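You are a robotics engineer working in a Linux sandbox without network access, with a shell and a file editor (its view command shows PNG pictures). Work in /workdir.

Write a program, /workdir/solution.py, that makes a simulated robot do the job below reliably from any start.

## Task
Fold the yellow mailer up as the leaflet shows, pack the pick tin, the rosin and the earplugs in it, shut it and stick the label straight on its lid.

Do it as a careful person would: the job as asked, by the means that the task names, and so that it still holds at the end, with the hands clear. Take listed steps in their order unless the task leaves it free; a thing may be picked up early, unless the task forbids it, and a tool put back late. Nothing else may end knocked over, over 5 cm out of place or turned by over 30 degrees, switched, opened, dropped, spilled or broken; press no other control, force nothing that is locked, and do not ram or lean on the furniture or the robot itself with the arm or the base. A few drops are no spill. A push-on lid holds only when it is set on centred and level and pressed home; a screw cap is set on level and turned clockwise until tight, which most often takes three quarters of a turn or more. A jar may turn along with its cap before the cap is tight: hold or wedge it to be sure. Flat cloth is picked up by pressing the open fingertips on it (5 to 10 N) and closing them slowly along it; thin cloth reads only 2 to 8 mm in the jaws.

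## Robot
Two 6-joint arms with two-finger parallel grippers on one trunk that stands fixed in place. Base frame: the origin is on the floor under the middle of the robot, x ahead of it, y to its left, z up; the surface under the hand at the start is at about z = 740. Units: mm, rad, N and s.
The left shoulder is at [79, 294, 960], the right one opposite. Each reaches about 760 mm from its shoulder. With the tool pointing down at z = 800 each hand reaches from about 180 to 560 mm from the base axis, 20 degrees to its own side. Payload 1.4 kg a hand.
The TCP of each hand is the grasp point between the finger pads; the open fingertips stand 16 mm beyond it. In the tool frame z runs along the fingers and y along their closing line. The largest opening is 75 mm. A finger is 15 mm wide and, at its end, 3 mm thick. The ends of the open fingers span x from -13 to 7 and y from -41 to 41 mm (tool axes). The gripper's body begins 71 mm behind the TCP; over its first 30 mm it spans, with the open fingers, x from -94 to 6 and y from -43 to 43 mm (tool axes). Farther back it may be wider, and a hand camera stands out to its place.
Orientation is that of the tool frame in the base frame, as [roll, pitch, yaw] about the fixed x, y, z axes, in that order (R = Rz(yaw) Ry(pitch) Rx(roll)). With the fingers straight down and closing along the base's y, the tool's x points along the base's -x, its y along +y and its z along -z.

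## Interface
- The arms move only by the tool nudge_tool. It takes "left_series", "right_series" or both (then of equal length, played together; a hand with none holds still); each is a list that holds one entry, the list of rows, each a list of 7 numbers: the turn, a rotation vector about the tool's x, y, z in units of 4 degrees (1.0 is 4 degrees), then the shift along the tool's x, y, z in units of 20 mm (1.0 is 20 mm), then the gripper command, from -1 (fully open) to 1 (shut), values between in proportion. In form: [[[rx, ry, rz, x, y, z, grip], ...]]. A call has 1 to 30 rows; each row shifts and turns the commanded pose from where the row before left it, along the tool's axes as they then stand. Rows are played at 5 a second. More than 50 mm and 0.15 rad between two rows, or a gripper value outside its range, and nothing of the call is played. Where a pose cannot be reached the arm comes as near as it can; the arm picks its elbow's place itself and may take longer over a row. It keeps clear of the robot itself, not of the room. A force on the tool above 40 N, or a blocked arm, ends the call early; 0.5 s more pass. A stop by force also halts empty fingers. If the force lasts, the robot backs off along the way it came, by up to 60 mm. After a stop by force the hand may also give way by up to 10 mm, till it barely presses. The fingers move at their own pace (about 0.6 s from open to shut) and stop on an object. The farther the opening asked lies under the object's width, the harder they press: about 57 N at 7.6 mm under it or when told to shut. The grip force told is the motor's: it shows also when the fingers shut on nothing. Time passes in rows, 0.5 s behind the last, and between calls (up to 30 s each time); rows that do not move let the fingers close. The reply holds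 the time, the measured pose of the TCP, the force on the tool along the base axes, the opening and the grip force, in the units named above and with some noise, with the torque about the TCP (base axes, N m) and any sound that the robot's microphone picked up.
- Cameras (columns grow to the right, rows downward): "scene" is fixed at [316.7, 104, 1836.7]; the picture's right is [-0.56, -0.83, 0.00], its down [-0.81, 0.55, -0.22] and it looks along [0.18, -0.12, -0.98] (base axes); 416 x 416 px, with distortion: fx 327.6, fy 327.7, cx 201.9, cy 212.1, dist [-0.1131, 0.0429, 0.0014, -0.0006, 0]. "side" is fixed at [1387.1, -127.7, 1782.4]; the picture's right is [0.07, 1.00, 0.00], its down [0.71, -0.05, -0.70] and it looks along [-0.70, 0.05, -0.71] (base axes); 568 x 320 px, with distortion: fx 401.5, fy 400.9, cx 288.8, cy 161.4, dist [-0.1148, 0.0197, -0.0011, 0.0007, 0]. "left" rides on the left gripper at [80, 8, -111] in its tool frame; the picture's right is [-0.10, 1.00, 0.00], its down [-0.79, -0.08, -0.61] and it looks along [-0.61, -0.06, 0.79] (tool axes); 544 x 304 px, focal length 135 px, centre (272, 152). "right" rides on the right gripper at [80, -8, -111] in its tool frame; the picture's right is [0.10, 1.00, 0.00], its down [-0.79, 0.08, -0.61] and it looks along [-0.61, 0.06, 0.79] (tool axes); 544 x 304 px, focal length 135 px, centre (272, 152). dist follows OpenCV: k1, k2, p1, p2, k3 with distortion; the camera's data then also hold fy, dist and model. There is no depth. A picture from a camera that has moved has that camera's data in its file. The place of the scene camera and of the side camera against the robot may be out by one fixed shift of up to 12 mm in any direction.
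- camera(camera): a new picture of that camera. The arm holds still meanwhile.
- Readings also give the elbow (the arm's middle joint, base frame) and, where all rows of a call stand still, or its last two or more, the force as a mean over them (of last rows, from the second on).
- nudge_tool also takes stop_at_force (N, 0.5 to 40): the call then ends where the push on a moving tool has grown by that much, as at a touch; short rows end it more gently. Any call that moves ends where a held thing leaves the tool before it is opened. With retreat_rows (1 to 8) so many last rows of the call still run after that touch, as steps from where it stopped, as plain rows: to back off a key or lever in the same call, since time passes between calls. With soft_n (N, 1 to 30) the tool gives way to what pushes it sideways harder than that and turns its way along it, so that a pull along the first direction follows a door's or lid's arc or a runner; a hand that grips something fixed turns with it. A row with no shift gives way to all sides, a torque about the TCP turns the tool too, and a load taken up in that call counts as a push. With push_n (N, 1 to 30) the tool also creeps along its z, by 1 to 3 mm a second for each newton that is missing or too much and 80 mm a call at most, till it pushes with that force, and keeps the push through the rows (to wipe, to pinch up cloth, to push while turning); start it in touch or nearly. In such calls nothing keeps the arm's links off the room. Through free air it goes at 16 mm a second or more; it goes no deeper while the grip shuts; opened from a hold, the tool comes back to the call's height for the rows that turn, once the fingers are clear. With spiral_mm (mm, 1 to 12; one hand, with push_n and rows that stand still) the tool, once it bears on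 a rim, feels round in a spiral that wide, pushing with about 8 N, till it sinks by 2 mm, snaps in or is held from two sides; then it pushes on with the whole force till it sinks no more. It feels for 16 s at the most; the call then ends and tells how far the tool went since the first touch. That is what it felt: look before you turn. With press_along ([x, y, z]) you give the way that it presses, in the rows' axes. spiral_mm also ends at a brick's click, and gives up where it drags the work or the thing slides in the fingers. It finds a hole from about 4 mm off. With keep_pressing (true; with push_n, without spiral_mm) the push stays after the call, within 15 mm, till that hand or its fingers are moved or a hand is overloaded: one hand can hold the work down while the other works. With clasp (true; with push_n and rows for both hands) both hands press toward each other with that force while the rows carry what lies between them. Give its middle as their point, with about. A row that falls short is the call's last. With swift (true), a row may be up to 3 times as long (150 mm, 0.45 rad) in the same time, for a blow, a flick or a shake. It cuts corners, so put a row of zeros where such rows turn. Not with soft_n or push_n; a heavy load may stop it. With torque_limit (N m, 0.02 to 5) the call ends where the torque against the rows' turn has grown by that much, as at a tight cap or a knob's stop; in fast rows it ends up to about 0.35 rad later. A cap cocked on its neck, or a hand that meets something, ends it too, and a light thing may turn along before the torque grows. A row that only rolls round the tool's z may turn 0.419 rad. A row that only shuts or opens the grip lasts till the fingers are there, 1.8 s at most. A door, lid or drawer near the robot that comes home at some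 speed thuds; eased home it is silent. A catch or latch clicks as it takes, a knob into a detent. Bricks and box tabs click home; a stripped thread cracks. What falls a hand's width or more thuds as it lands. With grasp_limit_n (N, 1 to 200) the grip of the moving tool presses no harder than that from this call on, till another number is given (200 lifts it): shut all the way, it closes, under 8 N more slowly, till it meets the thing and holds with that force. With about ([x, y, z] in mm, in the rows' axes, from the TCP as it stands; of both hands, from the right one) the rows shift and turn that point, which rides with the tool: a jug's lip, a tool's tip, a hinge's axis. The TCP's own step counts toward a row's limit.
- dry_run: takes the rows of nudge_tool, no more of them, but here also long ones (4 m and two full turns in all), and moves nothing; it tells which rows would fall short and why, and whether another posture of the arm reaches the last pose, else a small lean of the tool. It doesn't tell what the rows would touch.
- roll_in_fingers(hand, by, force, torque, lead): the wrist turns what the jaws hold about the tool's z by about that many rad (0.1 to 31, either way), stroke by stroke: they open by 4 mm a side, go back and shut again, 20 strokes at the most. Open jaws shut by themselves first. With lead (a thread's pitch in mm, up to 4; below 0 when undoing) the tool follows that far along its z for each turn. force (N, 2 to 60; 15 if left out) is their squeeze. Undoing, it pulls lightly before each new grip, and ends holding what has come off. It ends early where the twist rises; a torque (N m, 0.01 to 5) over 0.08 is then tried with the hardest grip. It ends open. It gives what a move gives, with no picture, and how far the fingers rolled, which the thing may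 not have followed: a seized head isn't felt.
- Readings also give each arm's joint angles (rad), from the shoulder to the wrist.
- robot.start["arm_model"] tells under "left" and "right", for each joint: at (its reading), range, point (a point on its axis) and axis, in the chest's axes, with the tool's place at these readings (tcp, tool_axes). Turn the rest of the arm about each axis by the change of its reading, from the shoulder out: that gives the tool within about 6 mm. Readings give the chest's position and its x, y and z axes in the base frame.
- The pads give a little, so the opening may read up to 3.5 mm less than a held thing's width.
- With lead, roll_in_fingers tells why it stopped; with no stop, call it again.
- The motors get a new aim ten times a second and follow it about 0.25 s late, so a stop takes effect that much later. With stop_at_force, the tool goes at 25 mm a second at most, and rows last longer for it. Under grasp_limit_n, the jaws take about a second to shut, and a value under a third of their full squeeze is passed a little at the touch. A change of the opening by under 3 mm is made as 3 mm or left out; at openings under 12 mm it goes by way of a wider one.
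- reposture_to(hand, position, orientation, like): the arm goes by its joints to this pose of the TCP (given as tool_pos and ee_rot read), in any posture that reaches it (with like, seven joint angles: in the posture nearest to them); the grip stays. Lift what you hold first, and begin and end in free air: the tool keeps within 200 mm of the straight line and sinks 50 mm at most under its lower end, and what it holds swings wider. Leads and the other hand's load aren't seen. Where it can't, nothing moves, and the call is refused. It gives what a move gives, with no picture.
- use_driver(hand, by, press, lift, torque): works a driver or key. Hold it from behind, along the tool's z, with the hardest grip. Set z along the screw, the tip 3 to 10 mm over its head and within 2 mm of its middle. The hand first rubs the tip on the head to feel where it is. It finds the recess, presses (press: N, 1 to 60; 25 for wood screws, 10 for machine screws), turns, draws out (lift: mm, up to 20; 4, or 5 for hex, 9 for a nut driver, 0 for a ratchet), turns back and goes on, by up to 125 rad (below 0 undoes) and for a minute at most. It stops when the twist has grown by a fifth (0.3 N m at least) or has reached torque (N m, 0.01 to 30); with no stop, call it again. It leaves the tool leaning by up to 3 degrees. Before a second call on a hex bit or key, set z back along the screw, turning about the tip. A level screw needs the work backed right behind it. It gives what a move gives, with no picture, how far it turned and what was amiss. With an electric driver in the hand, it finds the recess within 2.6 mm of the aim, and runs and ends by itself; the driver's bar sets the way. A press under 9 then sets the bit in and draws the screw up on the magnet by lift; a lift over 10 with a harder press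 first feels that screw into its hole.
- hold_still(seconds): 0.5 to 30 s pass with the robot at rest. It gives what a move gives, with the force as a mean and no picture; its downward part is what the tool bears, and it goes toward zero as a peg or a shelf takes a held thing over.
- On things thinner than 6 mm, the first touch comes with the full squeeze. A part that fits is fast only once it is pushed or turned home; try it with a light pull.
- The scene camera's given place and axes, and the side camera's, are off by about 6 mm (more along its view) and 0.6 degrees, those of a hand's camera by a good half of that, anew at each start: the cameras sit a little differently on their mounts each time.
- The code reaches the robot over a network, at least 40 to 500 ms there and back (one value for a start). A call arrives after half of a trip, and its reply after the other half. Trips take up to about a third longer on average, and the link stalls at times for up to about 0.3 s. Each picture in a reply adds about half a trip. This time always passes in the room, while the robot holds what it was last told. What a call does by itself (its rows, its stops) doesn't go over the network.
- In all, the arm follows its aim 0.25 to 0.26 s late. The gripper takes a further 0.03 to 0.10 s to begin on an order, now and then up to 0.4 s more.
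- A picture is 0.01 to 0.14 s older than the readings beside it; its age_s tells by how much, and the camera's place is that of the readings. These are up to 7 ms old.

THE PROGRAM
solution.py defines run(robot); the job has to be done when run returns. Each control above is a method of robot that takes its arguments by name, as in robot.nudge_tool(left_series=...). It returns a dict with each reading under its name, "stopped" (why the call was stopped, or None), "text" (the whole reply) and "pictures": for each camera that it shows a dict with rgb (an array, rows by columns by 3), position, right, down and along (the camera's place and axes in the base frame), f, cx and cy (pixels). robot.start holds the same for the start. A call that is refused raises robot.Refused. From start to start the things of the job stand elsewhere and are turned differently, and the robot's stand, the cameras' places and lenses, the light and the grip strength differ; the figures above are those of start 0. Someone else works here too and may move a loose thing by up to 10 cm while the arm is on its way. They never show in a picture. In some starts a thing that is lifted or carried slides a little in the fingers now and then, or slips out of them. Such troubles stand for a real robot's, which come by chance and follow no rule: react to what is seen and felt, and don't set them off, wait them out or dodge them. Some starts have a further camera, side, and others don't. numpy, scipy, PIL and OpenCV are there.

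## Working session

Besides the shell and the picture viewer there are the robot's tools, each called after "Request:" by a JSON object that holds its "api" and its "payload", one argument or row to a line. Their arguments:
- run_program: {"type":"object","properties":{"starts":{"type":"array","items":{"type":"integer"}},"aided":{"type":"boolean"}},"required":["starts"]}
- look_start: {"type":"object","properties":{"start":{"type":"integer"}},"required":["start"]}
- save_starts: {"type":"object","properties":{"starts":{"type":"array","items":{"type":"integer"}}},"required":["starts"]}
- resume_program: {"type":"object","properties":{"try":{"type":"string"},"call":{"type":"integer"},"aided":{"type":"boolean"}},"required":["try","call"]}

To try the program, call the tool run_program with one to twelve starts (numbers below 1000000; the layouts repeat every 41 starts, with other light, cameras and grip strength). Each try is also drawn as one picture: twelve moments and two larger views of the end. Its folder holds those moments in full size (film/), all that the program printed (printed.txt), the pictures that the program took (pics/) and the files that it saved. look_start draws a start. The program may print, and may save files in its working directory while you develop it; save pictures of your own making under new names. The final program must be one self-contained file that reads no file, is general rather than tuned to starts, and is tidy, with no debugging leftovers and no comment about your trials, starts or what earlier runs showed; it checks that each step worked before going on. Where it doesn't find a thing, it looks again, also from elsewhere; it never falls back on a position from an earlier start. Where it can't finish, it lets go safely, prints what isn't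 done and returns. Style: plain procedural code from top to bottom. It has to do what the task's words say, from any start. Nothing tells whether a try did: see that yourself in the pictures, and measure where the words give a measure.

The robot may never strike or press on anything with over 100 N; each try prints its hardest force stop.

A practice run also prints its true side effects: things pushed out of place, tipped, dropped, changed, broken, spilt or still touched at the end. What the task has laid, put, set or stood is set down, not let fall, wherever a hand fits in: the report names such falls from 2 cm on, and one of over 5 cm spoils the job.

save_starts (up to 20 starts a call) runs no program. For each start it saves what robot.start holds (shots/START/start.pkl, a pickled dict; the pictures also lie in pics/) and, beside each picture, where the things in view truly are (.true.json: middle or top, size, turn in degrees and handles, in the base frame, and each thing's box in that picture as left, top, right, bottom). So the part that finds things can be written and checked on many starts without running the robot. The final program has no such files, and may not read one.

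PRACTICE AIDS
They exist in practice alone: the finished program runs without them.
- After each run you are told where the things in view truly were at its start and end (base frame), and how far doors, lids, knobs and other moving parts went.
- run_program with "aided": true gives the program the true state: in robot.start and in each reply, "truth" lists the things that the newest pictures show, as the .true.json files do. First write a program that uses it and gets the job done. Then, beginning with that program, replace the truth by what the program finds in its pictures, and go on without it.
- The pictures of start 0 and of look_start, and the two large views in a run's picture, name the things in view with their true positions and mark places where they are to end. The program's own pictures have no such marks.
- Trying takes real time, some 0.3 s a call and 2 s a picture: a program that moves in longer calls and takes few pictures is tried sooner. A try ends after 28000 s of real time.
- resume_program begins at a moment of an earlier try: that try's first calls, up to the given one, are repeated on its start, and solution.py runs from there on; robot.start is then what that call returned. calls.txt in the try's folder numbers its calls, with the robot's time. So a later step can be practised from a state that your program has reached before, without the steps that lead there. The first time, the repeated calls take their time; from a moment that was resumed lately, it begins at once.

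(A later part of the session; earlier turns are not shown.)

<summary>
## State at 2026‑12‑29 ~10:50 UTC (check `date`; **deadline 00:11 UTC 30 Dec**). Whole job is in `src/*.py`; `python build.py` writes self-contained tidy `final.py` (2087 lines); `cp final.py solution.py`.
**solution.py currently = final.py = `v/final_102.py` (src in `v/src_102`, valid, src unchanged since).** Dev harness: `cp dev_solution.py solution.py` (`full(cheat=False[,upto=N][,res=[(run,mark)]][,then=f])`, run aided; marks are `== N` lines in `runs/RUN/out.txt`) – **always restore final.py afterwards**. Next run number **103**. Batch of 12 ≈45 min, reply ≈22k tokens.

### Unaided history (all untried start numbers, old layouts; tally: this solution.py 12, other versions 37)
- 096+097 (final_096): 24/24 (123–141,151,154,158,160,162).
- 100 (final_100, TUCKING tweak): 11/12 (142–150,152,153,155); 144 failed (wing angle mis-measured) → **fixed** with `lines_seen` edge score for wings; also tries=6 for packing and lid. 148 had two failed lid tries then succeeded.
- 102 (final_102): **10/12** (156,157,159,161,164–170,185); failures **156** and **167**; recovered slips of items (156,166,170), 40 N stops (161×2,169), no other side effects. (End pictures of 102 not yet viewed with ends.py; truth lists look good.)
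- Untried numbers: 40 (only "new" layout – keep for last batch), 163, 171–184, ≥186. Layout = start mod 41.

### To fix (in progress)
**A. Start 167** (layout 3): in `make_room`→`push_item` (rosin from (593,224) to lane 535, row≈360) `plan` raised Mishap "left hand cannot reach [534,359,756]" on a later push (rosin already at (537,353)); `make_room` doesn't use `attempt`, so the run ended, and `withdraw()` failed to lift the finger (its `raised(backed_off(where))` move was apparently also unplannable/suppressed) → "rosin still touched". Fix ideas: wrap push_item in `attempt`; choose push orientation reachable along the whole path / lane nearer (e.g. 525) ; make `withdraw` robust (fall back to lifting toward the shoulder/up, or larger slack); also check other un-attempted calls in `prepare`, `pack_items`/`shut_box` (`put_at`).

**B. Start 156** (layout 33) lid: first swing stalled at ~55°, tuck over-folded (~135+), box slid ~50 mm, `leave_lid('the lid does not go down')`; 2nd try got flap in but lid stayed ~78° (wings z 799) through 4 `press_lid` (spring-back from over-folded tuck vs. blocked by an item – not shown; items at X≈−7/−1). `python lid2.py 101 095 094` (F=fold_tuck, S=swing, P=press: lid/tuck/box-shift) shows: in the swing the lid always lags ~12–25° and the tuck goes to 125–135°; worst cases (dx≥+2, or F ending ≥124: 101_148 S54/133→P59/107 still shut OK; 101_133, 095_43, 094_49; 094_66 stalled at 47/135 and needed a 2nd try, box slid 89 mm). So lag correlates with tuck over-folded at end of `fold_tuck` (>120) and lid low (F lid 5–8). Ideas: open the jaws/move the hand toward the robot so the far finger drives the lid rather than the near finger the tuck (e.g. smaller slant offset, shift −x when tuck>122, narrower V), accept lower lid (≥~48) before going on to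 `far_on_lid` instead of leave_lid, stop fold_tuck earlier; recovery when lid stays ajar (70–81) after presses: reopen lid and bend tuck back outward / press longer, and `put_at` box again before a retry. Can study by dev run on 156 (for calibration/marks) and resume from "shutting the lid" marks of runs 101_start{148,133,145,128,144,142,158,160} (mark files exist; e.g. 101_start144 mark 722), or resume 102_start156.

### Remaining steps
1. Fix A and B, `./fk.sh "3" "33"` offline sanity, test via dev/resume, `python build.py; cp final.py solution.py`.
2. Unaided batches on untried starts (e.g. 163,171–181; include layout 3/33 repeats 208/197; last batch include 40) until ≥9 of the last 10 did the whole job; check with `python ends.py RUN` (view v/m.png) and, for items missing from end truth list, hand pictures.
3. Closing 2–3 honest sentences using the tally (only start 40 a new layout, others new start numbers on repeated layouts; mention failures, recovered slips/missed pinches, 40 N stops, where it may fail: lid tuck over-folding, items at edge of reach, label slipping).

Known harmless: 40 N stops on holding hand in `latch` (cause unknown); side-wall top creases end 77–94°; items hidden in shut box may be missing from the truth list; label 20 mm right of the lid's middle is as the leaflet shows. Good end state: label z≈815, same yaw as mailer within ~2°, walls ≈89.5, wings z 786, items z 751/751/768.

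```bash
cd /workdir; ls; wc -l src/*.py
```

```text
__pycache__
a.txt
b.txt
build.py
cal1.pkl
cal1.py
cal2.py
cal3.py
cam.py
chk.py
dev.py
dev2.py
dev_solution.py
devlib.py
e.py
earstat.py
ed.py
ends.py
fake.py
fake2.py
final.py
fit0.py
fk.sh
geo.py
hv.py
inbox.py
kin.py
lag.py
lib.py
lid2.py
lidst.py
maps.py
mont.py
o.sh
o2.py
ov.py
pics
reach.py
res.py
rims.py
runs
shots
show.py
sim.py
solution.py
src
st.py
start0
svtest.py
sy.py
t.py
t1.py
t2.py
tk.py
tkv.py
top.py
tr.py
truth.py
ttest.py
v
w144.py
wtest.py
zoom.py
  353 src/10_motion.py
  425 src/20_vision.py
  132 src/25_paths.py
   67 src/30_survey.py
  113 src/35_things.py
   81 src/38_observe.py
  445 src/40_fold.py
  176 src/50_pack.py
  136 src/60_lid.py
   79 src/70_label.py
   85 src/90_run.py
 2092 total
```

```bash
cd /workdir; cat src/10_motion.py src/25_paths.py
```

```text
"""Fold the mailer, pack it, shut it and label it.

Lengths are in mm, forces in N, angles of poses and creases in degrees.
"""
import contextlib
import itertools
import re
from collections import namedtuple
from types import SimpleNamespace

import cv2
import numpy as np
from scipy.ndimage import map_coordinates
from scipy.sparse.csgraph import dijkstra
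from scipy.spatial.distance import cdist
from scipy.spatial.transform import Rotation

HANDS = ('left', 'right')
SIDE = {'left': 1, 'right': -1}
OTHER = {'left': 'right', 'right': 'left'}
TABLE = 740.0
UP = np.array([0.0, 0.0, 1.0])

S = SimpleNamespace()  # the robot and all that is known so far


class Mishap(Exception):
    """A move did not go as planned; its step may be tried again."""


class OutOfReach(Mishap):
    """The robot came only as near to a pose as it could."""


class GiveUp(Exception):
    """A step of the job cannot be done."""


# ---------------------------------------------------------------- geometry

def turn(axis, rad):
    x, y, z = axis
    k = np.array([[0, -z, y], [z, 0, -x], [-y, x, 0]])
    return np.eye(3) + np.sin(rad) * k + (1 - np.cos(rad)) * k @ k


def rot_x(deg):
    return turn((1, 0, 0), np.radians(deg))


def rot_y(deg):
    return turn((0, 1, 0), np.radians(deg))


def rot_z(deg):
    return turn((0, 0, 1), np.radians(deg))


def from_vector(vector):
    size = np.linalg.norm(vector)
    return turn(vector / size, size) if size > 1e-12 else np.eye(3)


def to_vector(rot):
    return Rotation.from_matrix(rot).as_rotvec()


def vec(*values):
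    return np.array(values, float)


def unit(vector):
    return vector / np.linalg.norm(vector, axis=-1, keepdims=True).clip(1e-9)


def limited(vector, size):
    return unit(vector) * min(np.linalg.norm(vector), size)


def cos(deg):
    return np.cos(np.radians(deg))


def sin(deg):
    return np.sin(np.radians(deg))


def wrap(deg, period=360):
    return (deg + period / 2) % period - period / 2


def between(*keys, parts=5):
    return [values for start, end in zip(keys, keys[1:]) for values in np.linspace(start, end, parts + 1)[1:]]


def tool(yaw=0, tilt=0, roll=0, spin=0):
    """Tool pointing down, its fingers tilted ahead and rolled to the left, all turned by yaw."""
    return rot_z(yaw) @ rot_x(roll) @ rot_y(-tilt) @ np.diag([-1.0, 1, -1]) @ rot_z(spin)


# ---------------------------------------------------------------- arms

JOINTS = [0, 1, 3, 4, 5, 6]                         # the readings that belong to real joints
STIFFNESS = vec(80, 80, 80, 10, 10, 10)             # N m / rad
STICTION = vec(4.5, 14, 11, 7, 7.5, 7) / 1000       # rad by which a joint trails its aim
TIP = vec(0, 0, 14)                                 # end of the shut fingers in the tool frame
EYE, GAZE = vec(80, 0, -111), vec(-0.61, 0, 0.79)   # place and axis of the hand's camera in the tool frame
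OPEN, SHUT = 75, 0
SLACK = 15                                          # degrees that the tool may be off where a joint is at its end
POSTURES = vec(0.5, 0.7, 1.4, 0.7, 1.57, 1.2), vec(0.5, 0.7, 1.4, 0.7, 1.57, -1.2)

Way = namedtuple('Way', 'point rot force tip jaws', defaults=((0, 0, 0), TIP, None))
Box = namedtuple('Box', 'middle yaw size')
STAND = Box(vec(0, 0, 825), 0, (320, 900, 50))      # the plate that carries the arms
UNSEEN = Box(vec(500, 0, TABLE), 0, (700, 1400, 120))   # kept clear of until it is known what stands there


def read_arm(hand):
    model = S.reading['arm_model'][hand]
    chest = np.array(S.reading['chest position'])
    return SimpleNamespace(
        at=np.array(model['at'])[JOINTS], limits=np.array(model['range'])[JOINTS],
        points=np.array(model['point'])[JOINTS] + chest, axes=unit(np.array(model['axis'])[JOINTS]),
        tcp=np.array(model['tcp']) + chest, rot=Rotation.from_matrix(np.array(model['tool_axes']).T).as_matrix(),
        aim=read_pose(hand), astray=False, offset=np.zeros(6), mount=np.zeros(6),
        opening=OPEN, load=[], source=None, holding=None)


def forward(hand, q):
    """Place, orientation and Jacobian of the TCP."""
    arm = S.arm[hand]
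    rot, shift, points, axes = np.eye(3), np.zeros(3), [], []
    for point, axis, angle in zip(arm.points, arm.axes, q - arm.at):
        points.append(rot @ point + shift)
        axes.append(rot @ axis)
        rot = rot @ turn(axis, angle)
        shift = points[-1] - rot @ point
    tcp = rot @ arm.tcp + shift
    return tcp, rot @ arm.rot, np.vstack([np.cross(axes, tcp - points).T, np.transpose(axes)])


def joint_range(hand):
    arm = S.arm[hand]
    return (arm.limits + arm.offset[:, None] + [0.03, -0.03]).T


def clear_of_stand(way):
    """The way with the tool leaning ahead as far as its camera needs to keep off the robot's stand."""
    lever = way.rot @ (EYE - way.tip)
    eye = way.point + lever
    lack = STAND.size[0] / 2 + 47 - max(0, eye[2] - 885) - eye[0]
    return way._replace(rot=rot_y(np.degrees(max(lack, 0) / max(lever[2], 60))) @ way.rot)


def joints_for(hand, way, near=None, slack=SLACK):
    """Joint angles that put the tip at its point, with the tool turned as asked or at most slack degrees
    otherwise; None where there are none."""
    low, high = joint_range(hand)
    way, best = clear_of_stand(way), (slack, None)
    for q in (S.arm[hand].goal if near is None else near, *POSTURES):
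        for count in range(40):
            tcp, rot, jacobian = forward(hand, q)
            miss, twist = way.point - tcp - rot @ way.tip, to_vector(way.rot @ rot.T)
            weight, damping = (200, 25) if count < 8 else (25, 500)
            jacobian = np.vstack([jacobian[:3] + np.cross(jacobian[3:].T, rot @ way.tip).T, weight * jacobian[3:]])
            for _ in range(2):
                change = np.linalg.solve(jacobian.T @ jacobian + damping * np.eye(6),
                                         jacobian.T @ np.r_[miss, weight * twist])
                jacobian[:, ((q <= low) & (change < 0)) | ((q >= high) & (change > 0))] = 0
            if np.abs(change).max() < 2e-4 and (count > 8 or np.linalg.norm(twist) < 1e-3):
                break
            q = np.clip(q + change * min(1, 0.4 / np.abs(change).max()), low, high)
        askew = np.degrees(np.linalg.norm(twist))
        if np.linalg.norm(miss) < 1.5 and askew < best[0]:
            best = askew, q
            if near is not None or askew < 1:
                break
    return best[1]


def read_joints(hand):
    return np.array(S.reading[hand + '_joint angles'])[JOINTS]


def read_pose(hand):
    return (np.array(S.reading[hand + '_tool_pos']),
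            Rotation.from_euler('xyz', S.reading[hand + '_ee_rot']).as_matrix())


def where(hand, tip=TIP):
    """Where a point of the tool really is, and how the tool is turned."""
    tcp, rot, _ = forward(hand, read_joints(hand) + S.arm[hand].offset)
    return Way(tcp + rot @ tip, rot, tip=tip)


def lag(hand):
    """The way from the fingertips to where they are meant to be."""
    tcp, rot, _ = forward(hand, S.arm[hand].goal)
    return tcp + rot @ TIP - where(hand).point


def felt(hand):
    return np.array(S.reading.get(hand + '_mean force', S.reading[hand + '_contact_force']))


def opening(hand):
    return S.reading[hand + '_opening']


def take_over(hand):
    """Plan on from where the arm has come to rest."""
    arm = S.arm[hand]
    arm.goal, arm.force, arm.drift = read_joints(hand) + arm.offset, np.zeros(3), np.zeros(6)


def motor_aim(hand, motors):
    arm = S.arm[hand]
    return *forward(hand, np.clip(motors, *(arm.limits + [0.005, -0.005]).T))[:2], arm.opening


def aim_for(hand, q, force, tip):
    """The pose to command so that the soft arm rests at q while its tip pushes with this force."""
    arm = S.arm[hand]
    arm.drift = np.clip(arm.drift + (q - arm.goal) / 0.004, -1, 1)
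    arm.goal, arm.force = q, force
    _, rot, jacobian = forward(hand, q)
    torque = (jacobian[:3].T @ force + jacobian[3:].T @ np.cross(rot @ tip, force)) / 1000
    motors = q - arm.offset + torque / STIFFNESS + arm.drift * STICTION
    return motor_aim(hand, motors)


def plan(hand, ways, step):
    """Aims that lead the tip along straight lines through these ways."""
    arm, aims = S.arm[hand], []
    for way in ways:
        arm.opening = arm.opening if way.jaws is None else way.jaws
        tcp, rot, _ = forward(hand, arm.goal)
        point, force, twist = tcp + rot @ way.tip, arm.force, to_vector(rot.T @ way.rot)
        rows = np.linalg.norm([way.point - point, twist, way.force - force], axis=1) / (step, 0.1, 4)
        rows = max(1, int(np.ceil(rows.max() - 0.02)))
        for share in np.arange(1, rows + 1) / rows:
            partway = Way(point + share * (way.point - point), rot @ from_vector(share * twist), tip=way.tip)
            q = joints_for(hand, partway, arm.goal)
            if q is None or np.abs(q - arm.goal).max() > 0.7:
                take_over(hand)
                raise Mishap(f'the {hand} hand cannot reach {np.round(partway.point)}')
            aims.append(aim_for(hand, q, force + share * (way.force - force), way.tip))
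    return aims


def in_steps(hand, aims):
    """These aims, with more in between where a row cannot go that far."""
    steps, (start, axes) = [], S.arm[hand].aim
    for tcp, rot, jaws in aims:
        twist = to_vector(axes.T @ rot)
        parts = int(max(np.linalg.norm(tcp - start) / 49, np.linalg.norm(twist) / 0.147)) + 1
        steps += [(start + share * (tcp - start), axes @ from_vector(share * twist), jaws)
                  for share in np.arange(1, parts + 1) / parts]
        start, axes = tcp, rot
    return steps


def row_to(hand, tcp, rot, jaws):
    (start, axes), S.arm[hand].aim = S.arm[hand].aim, (tcp, rot)
    return [*(np.degrees(to_vector(axes.T @ rot)) / 4).tolist(), *(axes.T @ (tcp - start) / 20).tolist(),
            float(1 - 2 * jaws / OPEN)]


def play(aims, rest=0, **options):
    """Play the aims of one or both hands. Any stop takes the aims of both hands away,
    so a hand that holds something down is given its own back."""
    moving, trouble = list(aims), None
    while any(aims.values()) or rest:
        aims = {hand: in_steps(hand, aims[hand]) for hand in aims}
        count, rest = max(map(len, aims.values())) + rest, 0
        for hand, steps in aims.items():
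            steps += (steps[-1:] or [(*S.arm[hand].aim, S.arm[hand].opening)]) * (count - len(steps))
        S.reading = S.robot.nudge_tool(**options, **{hand + '_series': [[row_to(hand, *aim) for aim in steps[:30]]]
                                                     for hand, steps in aims.items()})
        S.clicks += S.reading['text'].count('click')
        stop = S.reading['stopped']
        lost = re.search(r'row (\d+).*held thing left', stop or '')
        aims = {hand: steps[int(lost[1]) - 1 if lost else 30:] for hand, steps in aims.items()}
        if stop:
            for hand in HANDS:
                aims.setdefault(hand, [] if trouble else [(*S.arm[hand].aim, S.arm[hand].opening)])
                S.arm[hand].aim, S.arm[hand].astray = read_pose(hand), True
        if not lost and (stop or 'out of reach' in S.reading['text']):
            for hand in HANDS if trouble else moving:
                S.arm[hand].aim, S.arm[hand].astray = read_pose(hand), True
                take_over(hand)
            aims = {hand: aims[hand] for hand in aims if not trouble and hand not in moving}
            trouble, options = Mishap(stop) if stop else OutOfReach('a pose was out of reach'), {}
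    if trouble:
        raise trouble


def renew_aim(hand):
    """Rows are steps from the robot's own aim, which a stop leaves only roughly known. In free air it is set anew."""
    tcp, rot = S.arm[hand].aim
    with contextlib.suppress(S.robot.Refused):
        S.reading = S.robot.reposture_to(hand=hand, position=tcp.tolist(), like=S.reading[hand + '_joint angles'],
                                         orientation=Rotation.from_matrix(rot).as_euler('xyz').tolist())
        S.arm[hand].astray = bool(S.reading['stopped'])


def move(hand, *ways, step=30, rest=0, jaws=None, **options):
    """Lead the tip along straight lines, by step mm a row."""
    if jaws is not None:
        S.arm[hand].opening = jaws
    play({hand: plan(hand, ways, step)}, rest, **options)


def settle(hand, within=1.5):
    """Take up what the joints' friction has left of the last move."""
    arm = S.arm[hand]
    for _ in range(3):
        miss = arm.goal - arm.offset - read_joints(hand)
        if np.linalg.norm(forward(hand, arm.goal)[0] - where(hand, np.zeros(3)).point) < within:
            return
        off = np.abs(miss) > 0.002
        onward = arm.drift * miss > 0
        drift = np.where(onward, arm.drift + miss / STICTION, 0.9 * np.sign(miss))
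        arm.drift = np.where(off, drift, 0).clip(-2.5, 2.5)
        play({hand: [motor_aim(hand, arm.goal - arm.offset + arm.drift * STICTION)]}, rest=1)


def follow(hand, ways, across, extra=0):
    """Take the ways one by one; while a load keeps the tip off its place along the direction across, push harder.
    Gives the extra force that it has come to."""
    for way in ways:
        move(hand, way._replace(force=way.force + extra * across), step=10, rest=1)
        extra = np.clip(extra + (way.point - where(hand, way.tip).point) @ across / 9, -3, 3)
    return extra


def set_jaws(hand, width, rest=3, **options):
    S.arm[hand].opening = width
    with contextlib.suppress(OutOfReach):
        play({hand: []}, rest, **options)


def wait(seconds):
    S.reading = S.robot.hold_still(seconds=seconds)


def begin(robot):
    S.robot, S.reading = robot, robot.start
    S.arm = {hand: read_arm(hand) for hand in HANDS}
    S.things, S.mailer = {'stand': STAND, 'unseen': UNSEEN}, flat_mailer(*UNSEEN.middle[:2], 0)
    S.clicks, S.latched, S.fallen, S.rubbed = 0, [], set(), False
    for hand in HANDS:
        take_over(hand)


# ---------------------------------------------------------------- ways through free air

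FINGER = [(0, 2, 10, 6), (-8, 3, -2, 9), (-2, 5, -18, 9), (-20, 4, -14, 9), (-34, 6, -28, 10), (-6, 9, -38, 13),
          (-50, 9, -42, 12), (-28, 12, -52, 15), (-2, 13, -58, 14), (-68, 12, -56, 14), (-88, 13, -62, 13)]
RAIL = [(x, y, -82, 16) for x in (-82, -56, -32, -6) for y in (-37, -12, 12, 37)]
MOTORS = [(-44, 0, -112, 34), (-44, 0, -140, 34), (-44, 0, -168, 34)]
CAMERA = [(82, 0, -112, 22), (52, 0, -120, 12), (28, 0, -122, 12), (2, 0, -122, 14)]


def arm_balls(hand):
    """Balls that fill an arm's shape: for each joint, the centres and radii of those that it carries."""
    arm = S.arm[hand]
    shoulder, elbow, wrist, hinge = arm.points[1:5]
    knee = wrist + 0.97 * turn(arm.axes[3], 0.24) @ (elbow - wrist)
    fingers = [(x, side * (y + arm.opening / 2), z, radius) for x, y, z, radius in FINGER for side in (1, -1)]
    balls = np.array(fingers + RAIL + MOTORS + CAMERA + arm.load, float)
    return {1: (np.linspace(shoulder, elbow, 7), np.full(7, 44)), 2: (np.linspace(knee, wrist, 8), np.full(8, 38)),
            3: (np.array([hinge + 30 * arm.axes[4], (wrist + hinge) / 2]), np.full(2, 38)),
            5: (arm.tcp + balls[:, :3] @ arm.rot.T, balls[:, 3])}


def balls_at(hand, postures):
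    """The balls' centres for each of these postures, and their radii."""
    arm, balls = S.arm[hand], arm_balls(hand)
    rot, shift, centres = np.eye(3)[None], np.zeros((1, 3)), []
    for joint, angles in enumerate((np.atleast_2d(postures) - arm.at).T):
        pivot = rot @ arm.points[joint] + shift
        rot = rot @ Rotation.from_rotvec(np.outer(angles, arm.axes[joint])).as_matrix()
        shift = pivot - rot @ arm.points[joint]
        if joint in balls:
            centres.append(balls[joint][0] @ rot.transpose(0, 2, 1) + shift[:, None])
    return np.concatenate(centres, axis=1), np.concatenate([radii for _, radii in balls.values()])


def card_distance(points, mailer, skip=()):
    """How far the points are from the mailer; 80 stands for more."""
    distance = np.full(points.shape[:-1], 80.0)
    for name, (rot, shift) in unfold(mailer).items():
        local, corners = (points - shift) @ rot, np.array(PANELS[name].outline, float)
        near = np.linalg.norm(local - local.clip((*corners.min(axis=0), 0), (*corners.max(axis=0), 0)), axis=-1) < 80
        if name not in skip and near.any():
            sides, offsets = np.roll(corners, -1, axis=0) - corners, local[near][:, None, :2] - corners
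            cross = sides[:, 0] * offsets[..., 1] - sides[:, 1] * offsets[..., 0]
            shares = ((offsets * sides).sum(axis=-1) / (sides ** 2).sum(axis=-1)).clip(0, 1)
            beside = np.linalg.norm(offsets - shares[..., None] * sides, axis=-1).min(axis=1)
            beside[(cross >= 0).all(axis=1) | (cross <= 0).all(axis=1)] = 0
            distance[near] = np.minimum(distance[near], np.hypot(beside, local[near][:, 2]) - CARD / 2)
    return distance


def box_distance(points, box):
    local = (points - box.middle) @ rot_z(box.yaw)
    return np.linalg.norm((np.abs(local) - np.array(box.size) / 2).clip(0), axis=-1)


def room(hand, postures, skip=()):
    """For each posture, how far the arm keeps from all around it that is not named in skip."""
    centres, radii = balls_at(hand, postures)
    others, sizes = balls_at(OTHER[hand], S.arm[OTHER[hand]].goal)
    gaps = [(cdist(centres.reshape(-1, 3), others[0]) - sizes).min(axis=1).reshape(centres.shape[:2]),
            card_distance(centres, S.mailer, skip), centres[..., 2] - TABLE + 100 * ('table' in skip)]
    gaps += [box_distance(centres, box) for name, box in S.things.items() if name not in skip]
    return (np.min(gaps, axis=0) - radii).min(axis=1)


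def stations(start, end, step):
    return np.linspace(start, end, int(np.linalg.norm((end - start) * vec(1.3, 1, 1, 1, 1, 1)) / step) + 2)


def route(hand, end):
    """The postures of a short way to the end that keeps clear of everything."""
    arm, chance = S.arm[hand], np.random.default_rng(1)
    ends = np.array([arm.goal, end])
    tight, places = room(hand, ends), balls_at(hand, ends)[0]

    def is_clear(postures, margin):
        away = np.linalg.norm(balls_at(hand, postures)[0][:, None] - places, axis=-1).mean(axis=-1)
        return room(hand, postures) > np.minimum(margin, (tight - 2 + away * margin / 150).min(axis=1))

    if is_clear(stations(*ends, 0.04), 25).all():
        return [end]
    nodes = [*ends, joints_for(hand, home(hand))]
    for posture in ends:
        tcp, rot, _ = forward(hand, posture)
        for back, up, out in itertools.product((0, 50, 110), (0, 50, 120), (0, 100)):
            point = tcp + rot @ TIP - back * rot[:, 2] + (0, SIDE[hand] * out, up)
            nodes.append(joints_for(hand, Way(point, rot), posture))
    nodes = np.array([node for node in nodes if node is not None])
    for margin in (25, 18, 12, 6):
        blend = chance.random((50, 1))
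        more = blend * chance.choice(nodes, 50) + (1 - blend) * chance.choice(nodes, 50)
        more += chance.normal(0, 0.2, more.shape)
        usable = np.vstack([nodes[2:], more.clip(*joint_range(hand))])
        usable = np.vstack([ends, usable[is_clear(usable, margin)]])
        lengths, tried = cdist(usable, usable) + 0.3, set()
        for _ in range(400):
            before, path = dijkstra(lengths, indices=1, return_predecessors=True)[1], [0]
            while before[path[-1]] >= 0:
                path.append(before[path[-1]])
            if path[-1] != 1:
                break
            legs = [leg for leg in zip(path, path[1:]) if leg not in tried]
            if not legs:
                return usable[path[1:]]
            leg = min(legs, key=min)
            tried.add(leg)
            if not is_clear(stations(*usable[list(leg)], 0.04), margin).all():
                lengths[leg] = lengths[leg[::-1]] = 0
    raise Mishap(f'the {hand} hand finds no free way')


def travel(hand, way, jaws=None, rest=0):
    """Go round all that is in the way; the jaws take their opening on the way."""
    def go():
        aims = []
        for posture in route(hand, end):
            aims += aims[-1:] + [aim_for(hand, q, np.zeros(3), TIP) for q in stations(arm.goal, posture, 0.12)[1:]]
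        play({hand: aims}, rest)

    arm, end = S.arm[hand], joints_for(hand, way)
    if end is None:
        raise Mishap(f'the {hand} hand cannot reach {np.round(way.point)}')
    if jaws is not None:
        arm.opening = jaws
    try:
        go()
    except OutOfReach:
        go()
    if arm.astray:
        renew_aim(hand)
```

```bash
cd /workdir; cat src/50_pack.py src/60_lid.py src/90_run.py
```

```text
# ---------------------------------------------------------------- packing

PACKED = {'pick tin': (3, -28, 0), 'rosin': (3, 35, 0), 'earplugs': (3, -20, 16)}   # the earplugs lie on the tin
HELD = vec(-1, 0, 10) - rot_y(28) @ (7, 0, 0)   # an item's middle in the tool frame, a little ahead of the pads


def gap_between(box, other):
    corners = corners_of(box)
    return box_distance(np.linspace(corners, np.roll(corners, -1, axis=0), 12), other).min()


def first_free(hand, ways):
    """The first of these ways to an item that the hand can reach from above."""
    for slack, way in itertools.product((2, 8, SLACK), ways):
        postures = [joints_for(hand, raised(way, by), slack=slack) for by in (0, 70)]
        if all(q is not None for q in postures) and room(hand, postures, ('table', *ITEMS)).min() > 5:
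            return way
    raise Mishap('the item lies where it cannot be reached')


def push_item(name, x, y):
    """Slide an item over the table under a fingertip, first sideways and then forward or back."""
    box = seek_item(name)
    top = box.middle + box.size[2] / 2 * UP
    ahead = np.clip((top[0] - 330) / 10, -12, 12)
    ways = [Way(top, tool(0, ahead + tilt, roll)) for tilt, roll in ((0, 0), (10, -25), (15, -40))]
    hold('left', top, first_free('left', ways).rot, 5)
    missed = where('left').point[2] < top[2] - 8
    for corner in () if missed else (vec(top[0], y, top[2]), vec(x, y, top[2])):
        before, S.arm['left'].holding = S.arm['left'].holding, S.arm['left'].holding._replace(point=corner)
        move('left', S.arm['left'].holding._replace(force=2 * unit(corner - before.point) - 5 * UP), step=10, rest=1)
    let_go('left')
    S.things[name] = box if missed else box._replace(middle=vec(x, y, box.middle[2]))


def make_room():
    """Put the items in a row, out of the blank's way and with room for the fingers between them."""
    def is_handy(name):
        box = S.things[name]
        return (corners_of(box)[:, 1].min() > S.work[1] + 300 and 290 < box.middle[0] < 580
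                and all(gap_between(box, S.things[other]) > 18 for other in ITEMS if other != name))

    row = max(S.work[1] + 358, placed(S.mailer, EDGE_PANEL, EDGE_POINT)[:, 1].max() + 65)
    for name in ITEMS:
        seek_item(name)
    for _ in range(9):
        lanes = dict(zip(sorted(ITEMS, key=lambda name: S.things[name].middle[0]), (320, 430, 535)))
        shifts = {name: vec(lanes[name], row) - S.things[name].middle[:2] for name in lanes if not is_handy(name)}
        shifts = {name: shift for name, shift in shifts.items() if np.hypot(*shift) > 12}
        if not shifts:
            return
        name = max(shifts, key=lambda name: lanes[name] * np.sign(shifts[name][0]))
        push_item(name, lanes[name], row)
        for name in ITEMS:
            seek_item(name)


def item_grip(name, box):
    """A grip across an item with the hand leaning as it must in the box."""
    point = box.middle + (10.5 - box.size[2] / 2) * UP
    fingers = [point + rot_z(box.yaw) @ (0, side * (box.size[1] / 2 + 10), 0) for side in (1, -1)]
    others = [S.things[other] for other in ITEMS if other in S.things and other != name]
    if any(box_distance(np.array(fingers), other).min() < 8 for other in others):
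        raise Mishap(f'there is no room for the fingers beside the {name}')
    return first_free('left', [Way(point, tool(wrap(box.yaw + half_turn), 28), tip=HELD) for half_turn in (0, 180)])


def pick_up(name):
    box, width = seek_item(name), ITEMS[name][1]
    try:
        item_grip(name, box)
    except Mishap:
        push_item(name, 370, S.mailer['y'] + 235)
        box = seek_item(name)
    for _ in range(4):
        travel('left', raised(item_grip(name, box), 55), min(OPEN, width + 24), rest=1)
        settle('left')
        before, (box, exact) = box, find_item(snap('left'), name, box.middle * (1, 1, 0) + TABLE * UP, 40)
        box = S.things[name] = box if exact else seek_item(name)
        if np.linalg.norm(box.middle - before.middle) < 6:
            break
    grip = item_grip(name, box)
    move('left', raised(grip, 25), grip, step=8, rest=1)
    settle('left')
    set_jaws('left', SHUT, rest=6, grasp_limit_n=14)
    del S.things[name]
    S.arm['left'].source = grip
    move('left', raised(grip, 30), step=8, rest=1)
    S.arm['left'].load = [(*(HELD + rot_y(28) @ (x, y * width / 4, 2)), 14)
                          for x in (-36, -12, 12, 36) for y in (-1, 1)]


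def check_held(name):
    if abs(opening('left') - ITEMS[name][1] + 1) > 4.5:
        S.arm['left'].load = []
        S.fallen.add(name)
        raise Mishap(f'the fingers do not hold the {name}')


def carry(over):
    """Take the item to this place over the box: level and low as far as the side wall, where the arm can do that."""
    start, beside = where('left', HELD), over._replace(point=spot(-25, 175, 42))
    twist = to_vector(over.rot @ start.rot.T)
    ways = [Way(start.point + share * (beside.point - start.point),
                from_vector(min(1, 1.6 * share) * twist) @ start.rot, tip=HELD) for share in np.linspace(0.1, 1, 10)]
    ways += [raised(beside, 62), over._replace(point=over.point + along(-25, 30)), over]
    postures = [*itertools.accumulate(ways, lambda q, way: q if q is None else joints_for('left', way, q, 10),
                                      initial=S.arm['left'].goal)]
    if all(q is not None for q in postures) and room('left', postures, ITEMS).min() > 0:
        move('left', *ways, step=22, rest=1)
    else:
        travel('left', over, rest=1)


def place_of(name):
    x, y, z = PACKED[name]
    return Way(spot(x, y, CARD + z + 10.5), facing('left', 0, 28), tip=HELD)


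def set_down(name, place):
    """Lower an item into the box and move it up to the back wall, so that the tuck flap has room in front."""
    end = place._replace(point=place.point + along(9, 0))
    move('left', raised(place, 8), step=10)
    move('left', raised(place, 4), raised(end, 3), raised(end, 0, down=1.5), step=3, rest=2)
    check_held(name)
    set_jaws('left', ITEMS[name][1] + 12, grasp_limit_n=200)
    S.arm['left'].load = []
    S.fallen.discard(name)
    move('left', raised(end, 8), raised(place, 25), raised(place, 95 - PACKED[name][2]), step=12)


def pack(name):
    if not S.arm['left'].load:
        pick_up(name)
    check_held(name)
    carry(raised(place_of(name), 92 - PACKED[name][2]))
    settle('left')
    check_held(name)
    set_down(name, place_of(name))


def seen_in_box(view, name):
    """The points of a 3 mm grid between the walls at which the view shows the item, whichever side is up."""
    grid = np.stack(np.meshgrid(np.arange(-54, 55, 3), np.arange(-90, 91, 3)), axis=-1)
    points = spot(0, 0, CARD + PACKED[name][2] + ITEMS[name][2]) + grid @ (along(1, 0), along(0, 1))
    item = ~foreign(view, name) & ((view.rgb.max(axis=2) > 55) | (tint(view, name) > 0.8))
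    seen = (sample(item, project(view, points)) > 0.5).astype(np.uint8)
    return grid[cv2.morphologyEx(seen, cv2.MORPH_OPEN, np.ones((5, 5))) > 0]


def lies_in_box(name):
    area = max(9 * len(seen_in_box(view, name)) for view in S.views)
    return not S.arm['left'].load and area > ITEMS[name][0] * ITEMS[name][1] / 4


def put_right(name):
    """Take an item that has slipped into the box again, and set it down in its place."""
    points = seen_in_box(look('left', Way(spot(-12, -40, 95), facing('left', -90, 10))), name)
    if len(points) < 100:
        raise Mishap(f'the view from above does not show the {name}')
    (x, y), width = points.mean(axis=0), ITEMS[name][1]
    below = list(PACKED)[:list(PACKED).index(name)]
    z = 16 * any(abs(y - PACKED[other][1]) < (ITEMS[other][1] + width) / 2 for other in below)
    grip = place_of(name)._replace(point=spot(np.clip(x, -2, 5), np.clip(y, -52, 52), CARD + z + 10.5))
    travel('left', raised(grip, 92 - z), width + 18, rest=1)
    move('left', raised(grip, 30), step=12, rest=1)
    settle('left')
    move('left', grip, step=6, rest=1)
    set_jaws('left', SHUT, rest=6, grasp_limit_n=14)
    check_held(name)
    place = place_of(name)._replace(tip=HELD + rot_y(28) @ (np.clip(-2 - x, 0, 8), 0, 0))
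    clear = max(z, 16 * bool(below)) + 6
    move('left', raised(grip, clear - z), raised(place, clear - PACKED[name][2]), step=5, rest=1)
    set_down(name, place)


# ---------------------------------------------------------------- the lid

def tuck_grip(hand, lid, tuck, down=0, askew=22, spin=0):
    rot, shift = unfold({**S.mailer, 'lid': lid, 'tuck': tuck})['tuck']
    return Way(shift + rot @ (295, SIDE[hand] * 62, 0),
               rot @ rot_z(-SIDE[hand] * askew) @ hand_tool(hand, 0, 0, -90, spin), -down * UP)


def fold_wing(hand):
    """One hand steadies the lid by its tuck flap while the other bends a wing in."""
    def behind(angle, force=0):
        point, _, normal = on_arc(wing, 183, SIDE[hand] * 139, angle)
        rot = facing(hand, *(vec(-3, 6, -56) + vec(18, 15, -4) * np.clip(angle / 145, 0, 1)))
        return Way(point - 6 * normal, rot, force * normal)

    wing, other = hand + ' wing', OTHER[hand]
    grip = tuck_grip(other, S.mailer['lid'], S.mailer['tuck'])
    pinch(other, grip, 45)
    move(other, raised(grip, 0, down=4), rest=1)
    run_up = np.interp(S.mailer[wing], (-15, 0, 60), (22, 36, 26))
    bend_over(hand, wing, behind, 148 if S.mailer[wing] < 60 else 154, run_up)
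    move(other, grip, rest=1)
    set_jaws(other, 30, rest=2)
    move(other, backed_off(grip, 60), step=15)


def lid_tool(slant):
    return rot_z(S.mailer['yaw']) @ rot_y(-slant) @ hand_tool('left', -90, 48)


def astride_lid(lid, tuck, slant, jaws, down=4, off=CARD / 2):
    """Jaws round the fold between lid and tuck flap, the near fingertip on the flap."""
    point = on_panel('tuck', 294, 5, -off, {**S.mailer, 'lid': lid, 'tuck': tuck})
    return Way(point, lid_tool(slant), along(0.25 * down * (slant < 8), 0, -down), TIP + (5, -jaws / 2, 0), jaws)


def far_on_lid(lid, slant, jaws, down=3):
    """The far fingertip on the lid."""
    point = on_panel('lid', 203, 5, -CARD / 2, {**S.mailer, 'lid': lid})
    return Way(point, lid_tool(slant), -down * UP, TIP + (5, jaws / 2, 0), jaws)


def leave_lid(why):
    """Open the jaws and lift them off the lid, which springs back."""
    take_over('left')
    set_jaws('left', OPEN)
    S.mailer.update(lid=28, tuck=55)
    move('left', raised(where('left'), 100), step=8)
    raise Mishap(why)


def check_tuck(least):
    """See where the lid is, and from the near fingertip how far the flap is folded."""
    glance('right', 'lid')
    rot, shift = unfold(S.mailer)['lid']
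    outward, _, inward = (where('left', TIP + (5, -opening('left') / 2, 0)).point - shift) @ rot - (248.3, 0, 0)
    S.mailer['tuck'] = np.degrees(np.arctan2(inward, outward)) + 2
    if S.mailer['tuck'] < min(least, 162 - S.mailer['lid']) or np.hypot(inward, outward) < 20:
        leave_lid('the tuck flap has slipped')


def hand_tuck_over(lid):
    """The right hand bends the tuck flap down, and the left one takes it over."""
    def grip(lid, tuck, down=4):
        return tuck_grip('right', lid, tuck, down, 12, 180)._replace(force=along(0.2 * down, 0, -down))

    start = S.mailer['lid'], S.mailer['tuck']
    pinch('right', grip(*start, 0), 45 if start[1] < 30 else 32)
    follow('right', [grip(*angles) for angles in between(start, (lid, 95), parts=6)] + [grip(lid, 95)] * 2, along(1, 0))
    S.mailer.update(lid=lid, tuck=92)
    glance('left')
    travel('left', astride_lid(lid, 92, 0, OPEN, 0, off=35), OPEN, rest=1)
    move('left', astride_lid(lid, 92, 0, OPEN, 0, off=10), step=6, rest=1)
    settle('left', 3)
    move('left', astride_lid(lid, 92, 0, OPEN, 3), astride_lid(lid, 92, 0, 55), step=4, rest=2)
    snap('left')
    move('right', grip(lid, 92, 0), jaws=22, rest=3)
    move('right', backed_off(grip(lid, 92, 0), 60), step=12)
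    travel('right', lookout('right'), OPEN)


def fold_tuck():
    """Close the jaws until the flap is folded far enough to go into the box, and no further: it has to
    spring out again to hold the lid. Gives the jaws' opening."""
    lid, extra = S.mailer['lid'], 0
    for tuck, jaws in ((95, 55), (101, 55), (107, 50), (110, 48), (114, 46), (116, 44)):
        extra = follow('left', [astride_lid(lid, tuck, 0, jaws, 5)], along(1, 0), extra)
        if tuck > 105:
            S.mailer['tuck'] = 116
            check_tuck(tuck - 12)
            if S.mailer['tuck'] > 116:
                break
    return jaws


def swing_lid(upright, jaws):
    """Take the lid down until the folded flap's edge is in the box."""
    move('left', *[astride_lid(lid, 116, slant, jaws, down) for lid, slant, down in
                   between((S.mailer['lid'], 0, 5), (upright + 58, 29, 2), parts=14)], step=10, rest=1)
    extra = 0
    for lids in ((63, 66, 66), (66, 68), (68, 70)):
        extra = follow('left', [astride_lid(upright + lid, 116, 34, jaws, 2) for lid in lids], UP, extra)
        S.mailer['lid'] = upright + 65
        check_tuck(105)
        if S.mailer['lid'] > upright + 56:
            return
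    if S.mailer['lid'] < upright + 52:
        leave_lid('the lid does not go down')


def press_lid():
    hold('left', spot(-35, 0, TOP), facing('left', -75, 30), 14)
    wait(8)
    let_go('left')


def shut_lid():
    """Swing the lid with its folded flap into the box, let the flap spring out and press the lid down."""
    if S.mailer['lid'] > 70:
        return press_lid()
    if S.mailer['tuck'] > 20:
        observe('lid', 'tuck')
    upright = 90 - S.mailer['back']
    hand_tuck_over(np.clip(S.mailer['lid'], upright + 10, upright + 18))
    jaws = fold_tuck()
    swing_lid(upright, jaws)
    move('left', *[far_on_lid(upright + lid, *values)
                   for lid, *values in between((66, 34, jaws), (68, 10, 55), (72, 5, 74))], step=10, rest=2)
    snap('right')
    move('left', *[far_on_lid(upright + lid, 5, 74) for lid in range(76, 91, 3)], far_on_lid(upright + 90, 5, 74, 12),
         step=10, rest=2)
    wait(8)
    move('left', far_on_lid(upright + 90, 5, 74, 0), far_on_lid(upright + 30, 5, 74, 0), step=15)
    S.mailer.update({'back': 89, 'front': 89, 'lid': 91, 'tuck': 96, 'left wing': 91, 'right wing': 91})


# ---------------------------------------------------------------- the job

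def prepare():
    survey()
    seek_label()
    S.work = np.clip(S.mailer['x'], 345, 385), max(corners_of(S.things['feeder'])[:, 1].max() + 330, 0)
    travel('right', home('right'))
    del S.things['unseen']
    make_room()
    observe()


def raise_walls():
    for wall in ('back', 'front'):
        achieve(f'raising the {wall} wall', lambda: S.mailer[wall] > 70, lambda: raise_wall(wall),
                wall, f'{RAISING[wall][0]} {wall} ear', 'left wing', tries=5)


def fold_ears():
    for wall, hand in itertools.product(('back', 'front'), HANDS):
        ear = f'{hand} {wall} ear'
        achieve(f'folding in the {ear}', lambda: S.mailer[ear] > 72, lambda: fold_ear(hand, wall), ear, wall)
    for wall in ('back', 'front'):
        achieve(f'straightening the {wall} wall', lambda: S.mailer[wall] > 79, lambda: straighten(wall), wall,
                tries=2, needed=False)


def fold_sides():
    for hand in HANDS:
        clicks = S.clicks
        achieve(f'folding the {hand} side', lambda: S.clicks > clicks and S.mailer[hand + ' outer'] > 72,
                lambda: fold_side(hand), hand + ' outer', hand + ' inner', tries=8)
        S.latched.append(hand)
        S.mailer.update({f'{hand} {name}': 90 for name in ('outer', 'rim', 'inner')})


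def pack_items():
    put_at(385, 10, 0, within=(25, 6))
    for name in PACKED:
        achieve(f'packing the {name}', lambda: lies_in_box(name), lambda: pack(name), tries=6)
        achieve(f'putting the {name} right', lambda: name not in S.fallen, lambda: put_right(name),
                tries=2, needed=False)


def shut_box():
    put_at(388, 10, 2, within=(25, 7))
    for hand in HANDS:
        wing = hand + ' wing'
        achieve(f'folding the {wing}', lambda: S.mailer[wing] > 82, lambda: fold_wing(hand), wing)
    achieve('shutting the lid', lambda: S.mailer['lid'] > 81, shut_lid, 'lid', tries=6)


def label_box():
    achieve('sticking the label on', label_on_lid, stick_label, 'lid', tries=3)
    achieve('rubbing the label down', lambda: S.rubbed and label_on_lid(), rub_label, 'lid', tries=2)
    achieve('pressing the lid home', lambda: S.mailer['lid'] > 85, press_lid, 'lid', tries=3)


def put_back():
    """Lay whatever is in the hands down where it was taken from, and draw back."""
    for hand, arm in S.arm.items():
        with contextlib.suppress(Mishap):
            if arm.load:
                take_over(hand)
                travel(hand, raised(arm.source, 50))
                move(hand, arm.source, step=6, rest=1)
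                arm.load = []
    withdraw()


STEPS = prepare, raise_walls, fold_ears, fold_sides, pack_items, shut_box, label_box


def run(robot):
    begin(robot)
    for number, step in enumerate(STEPS):
        try:
            step()
        except (GiveUp, Mishap, robot.Refused) as trouble:
            undone = ', '.join(later.__name__.replace('_', ' ') for later in STEPS[number:])
            print(f'Stopped: {trouble}. Not done: {undone}.')
            put_back()
            return
```

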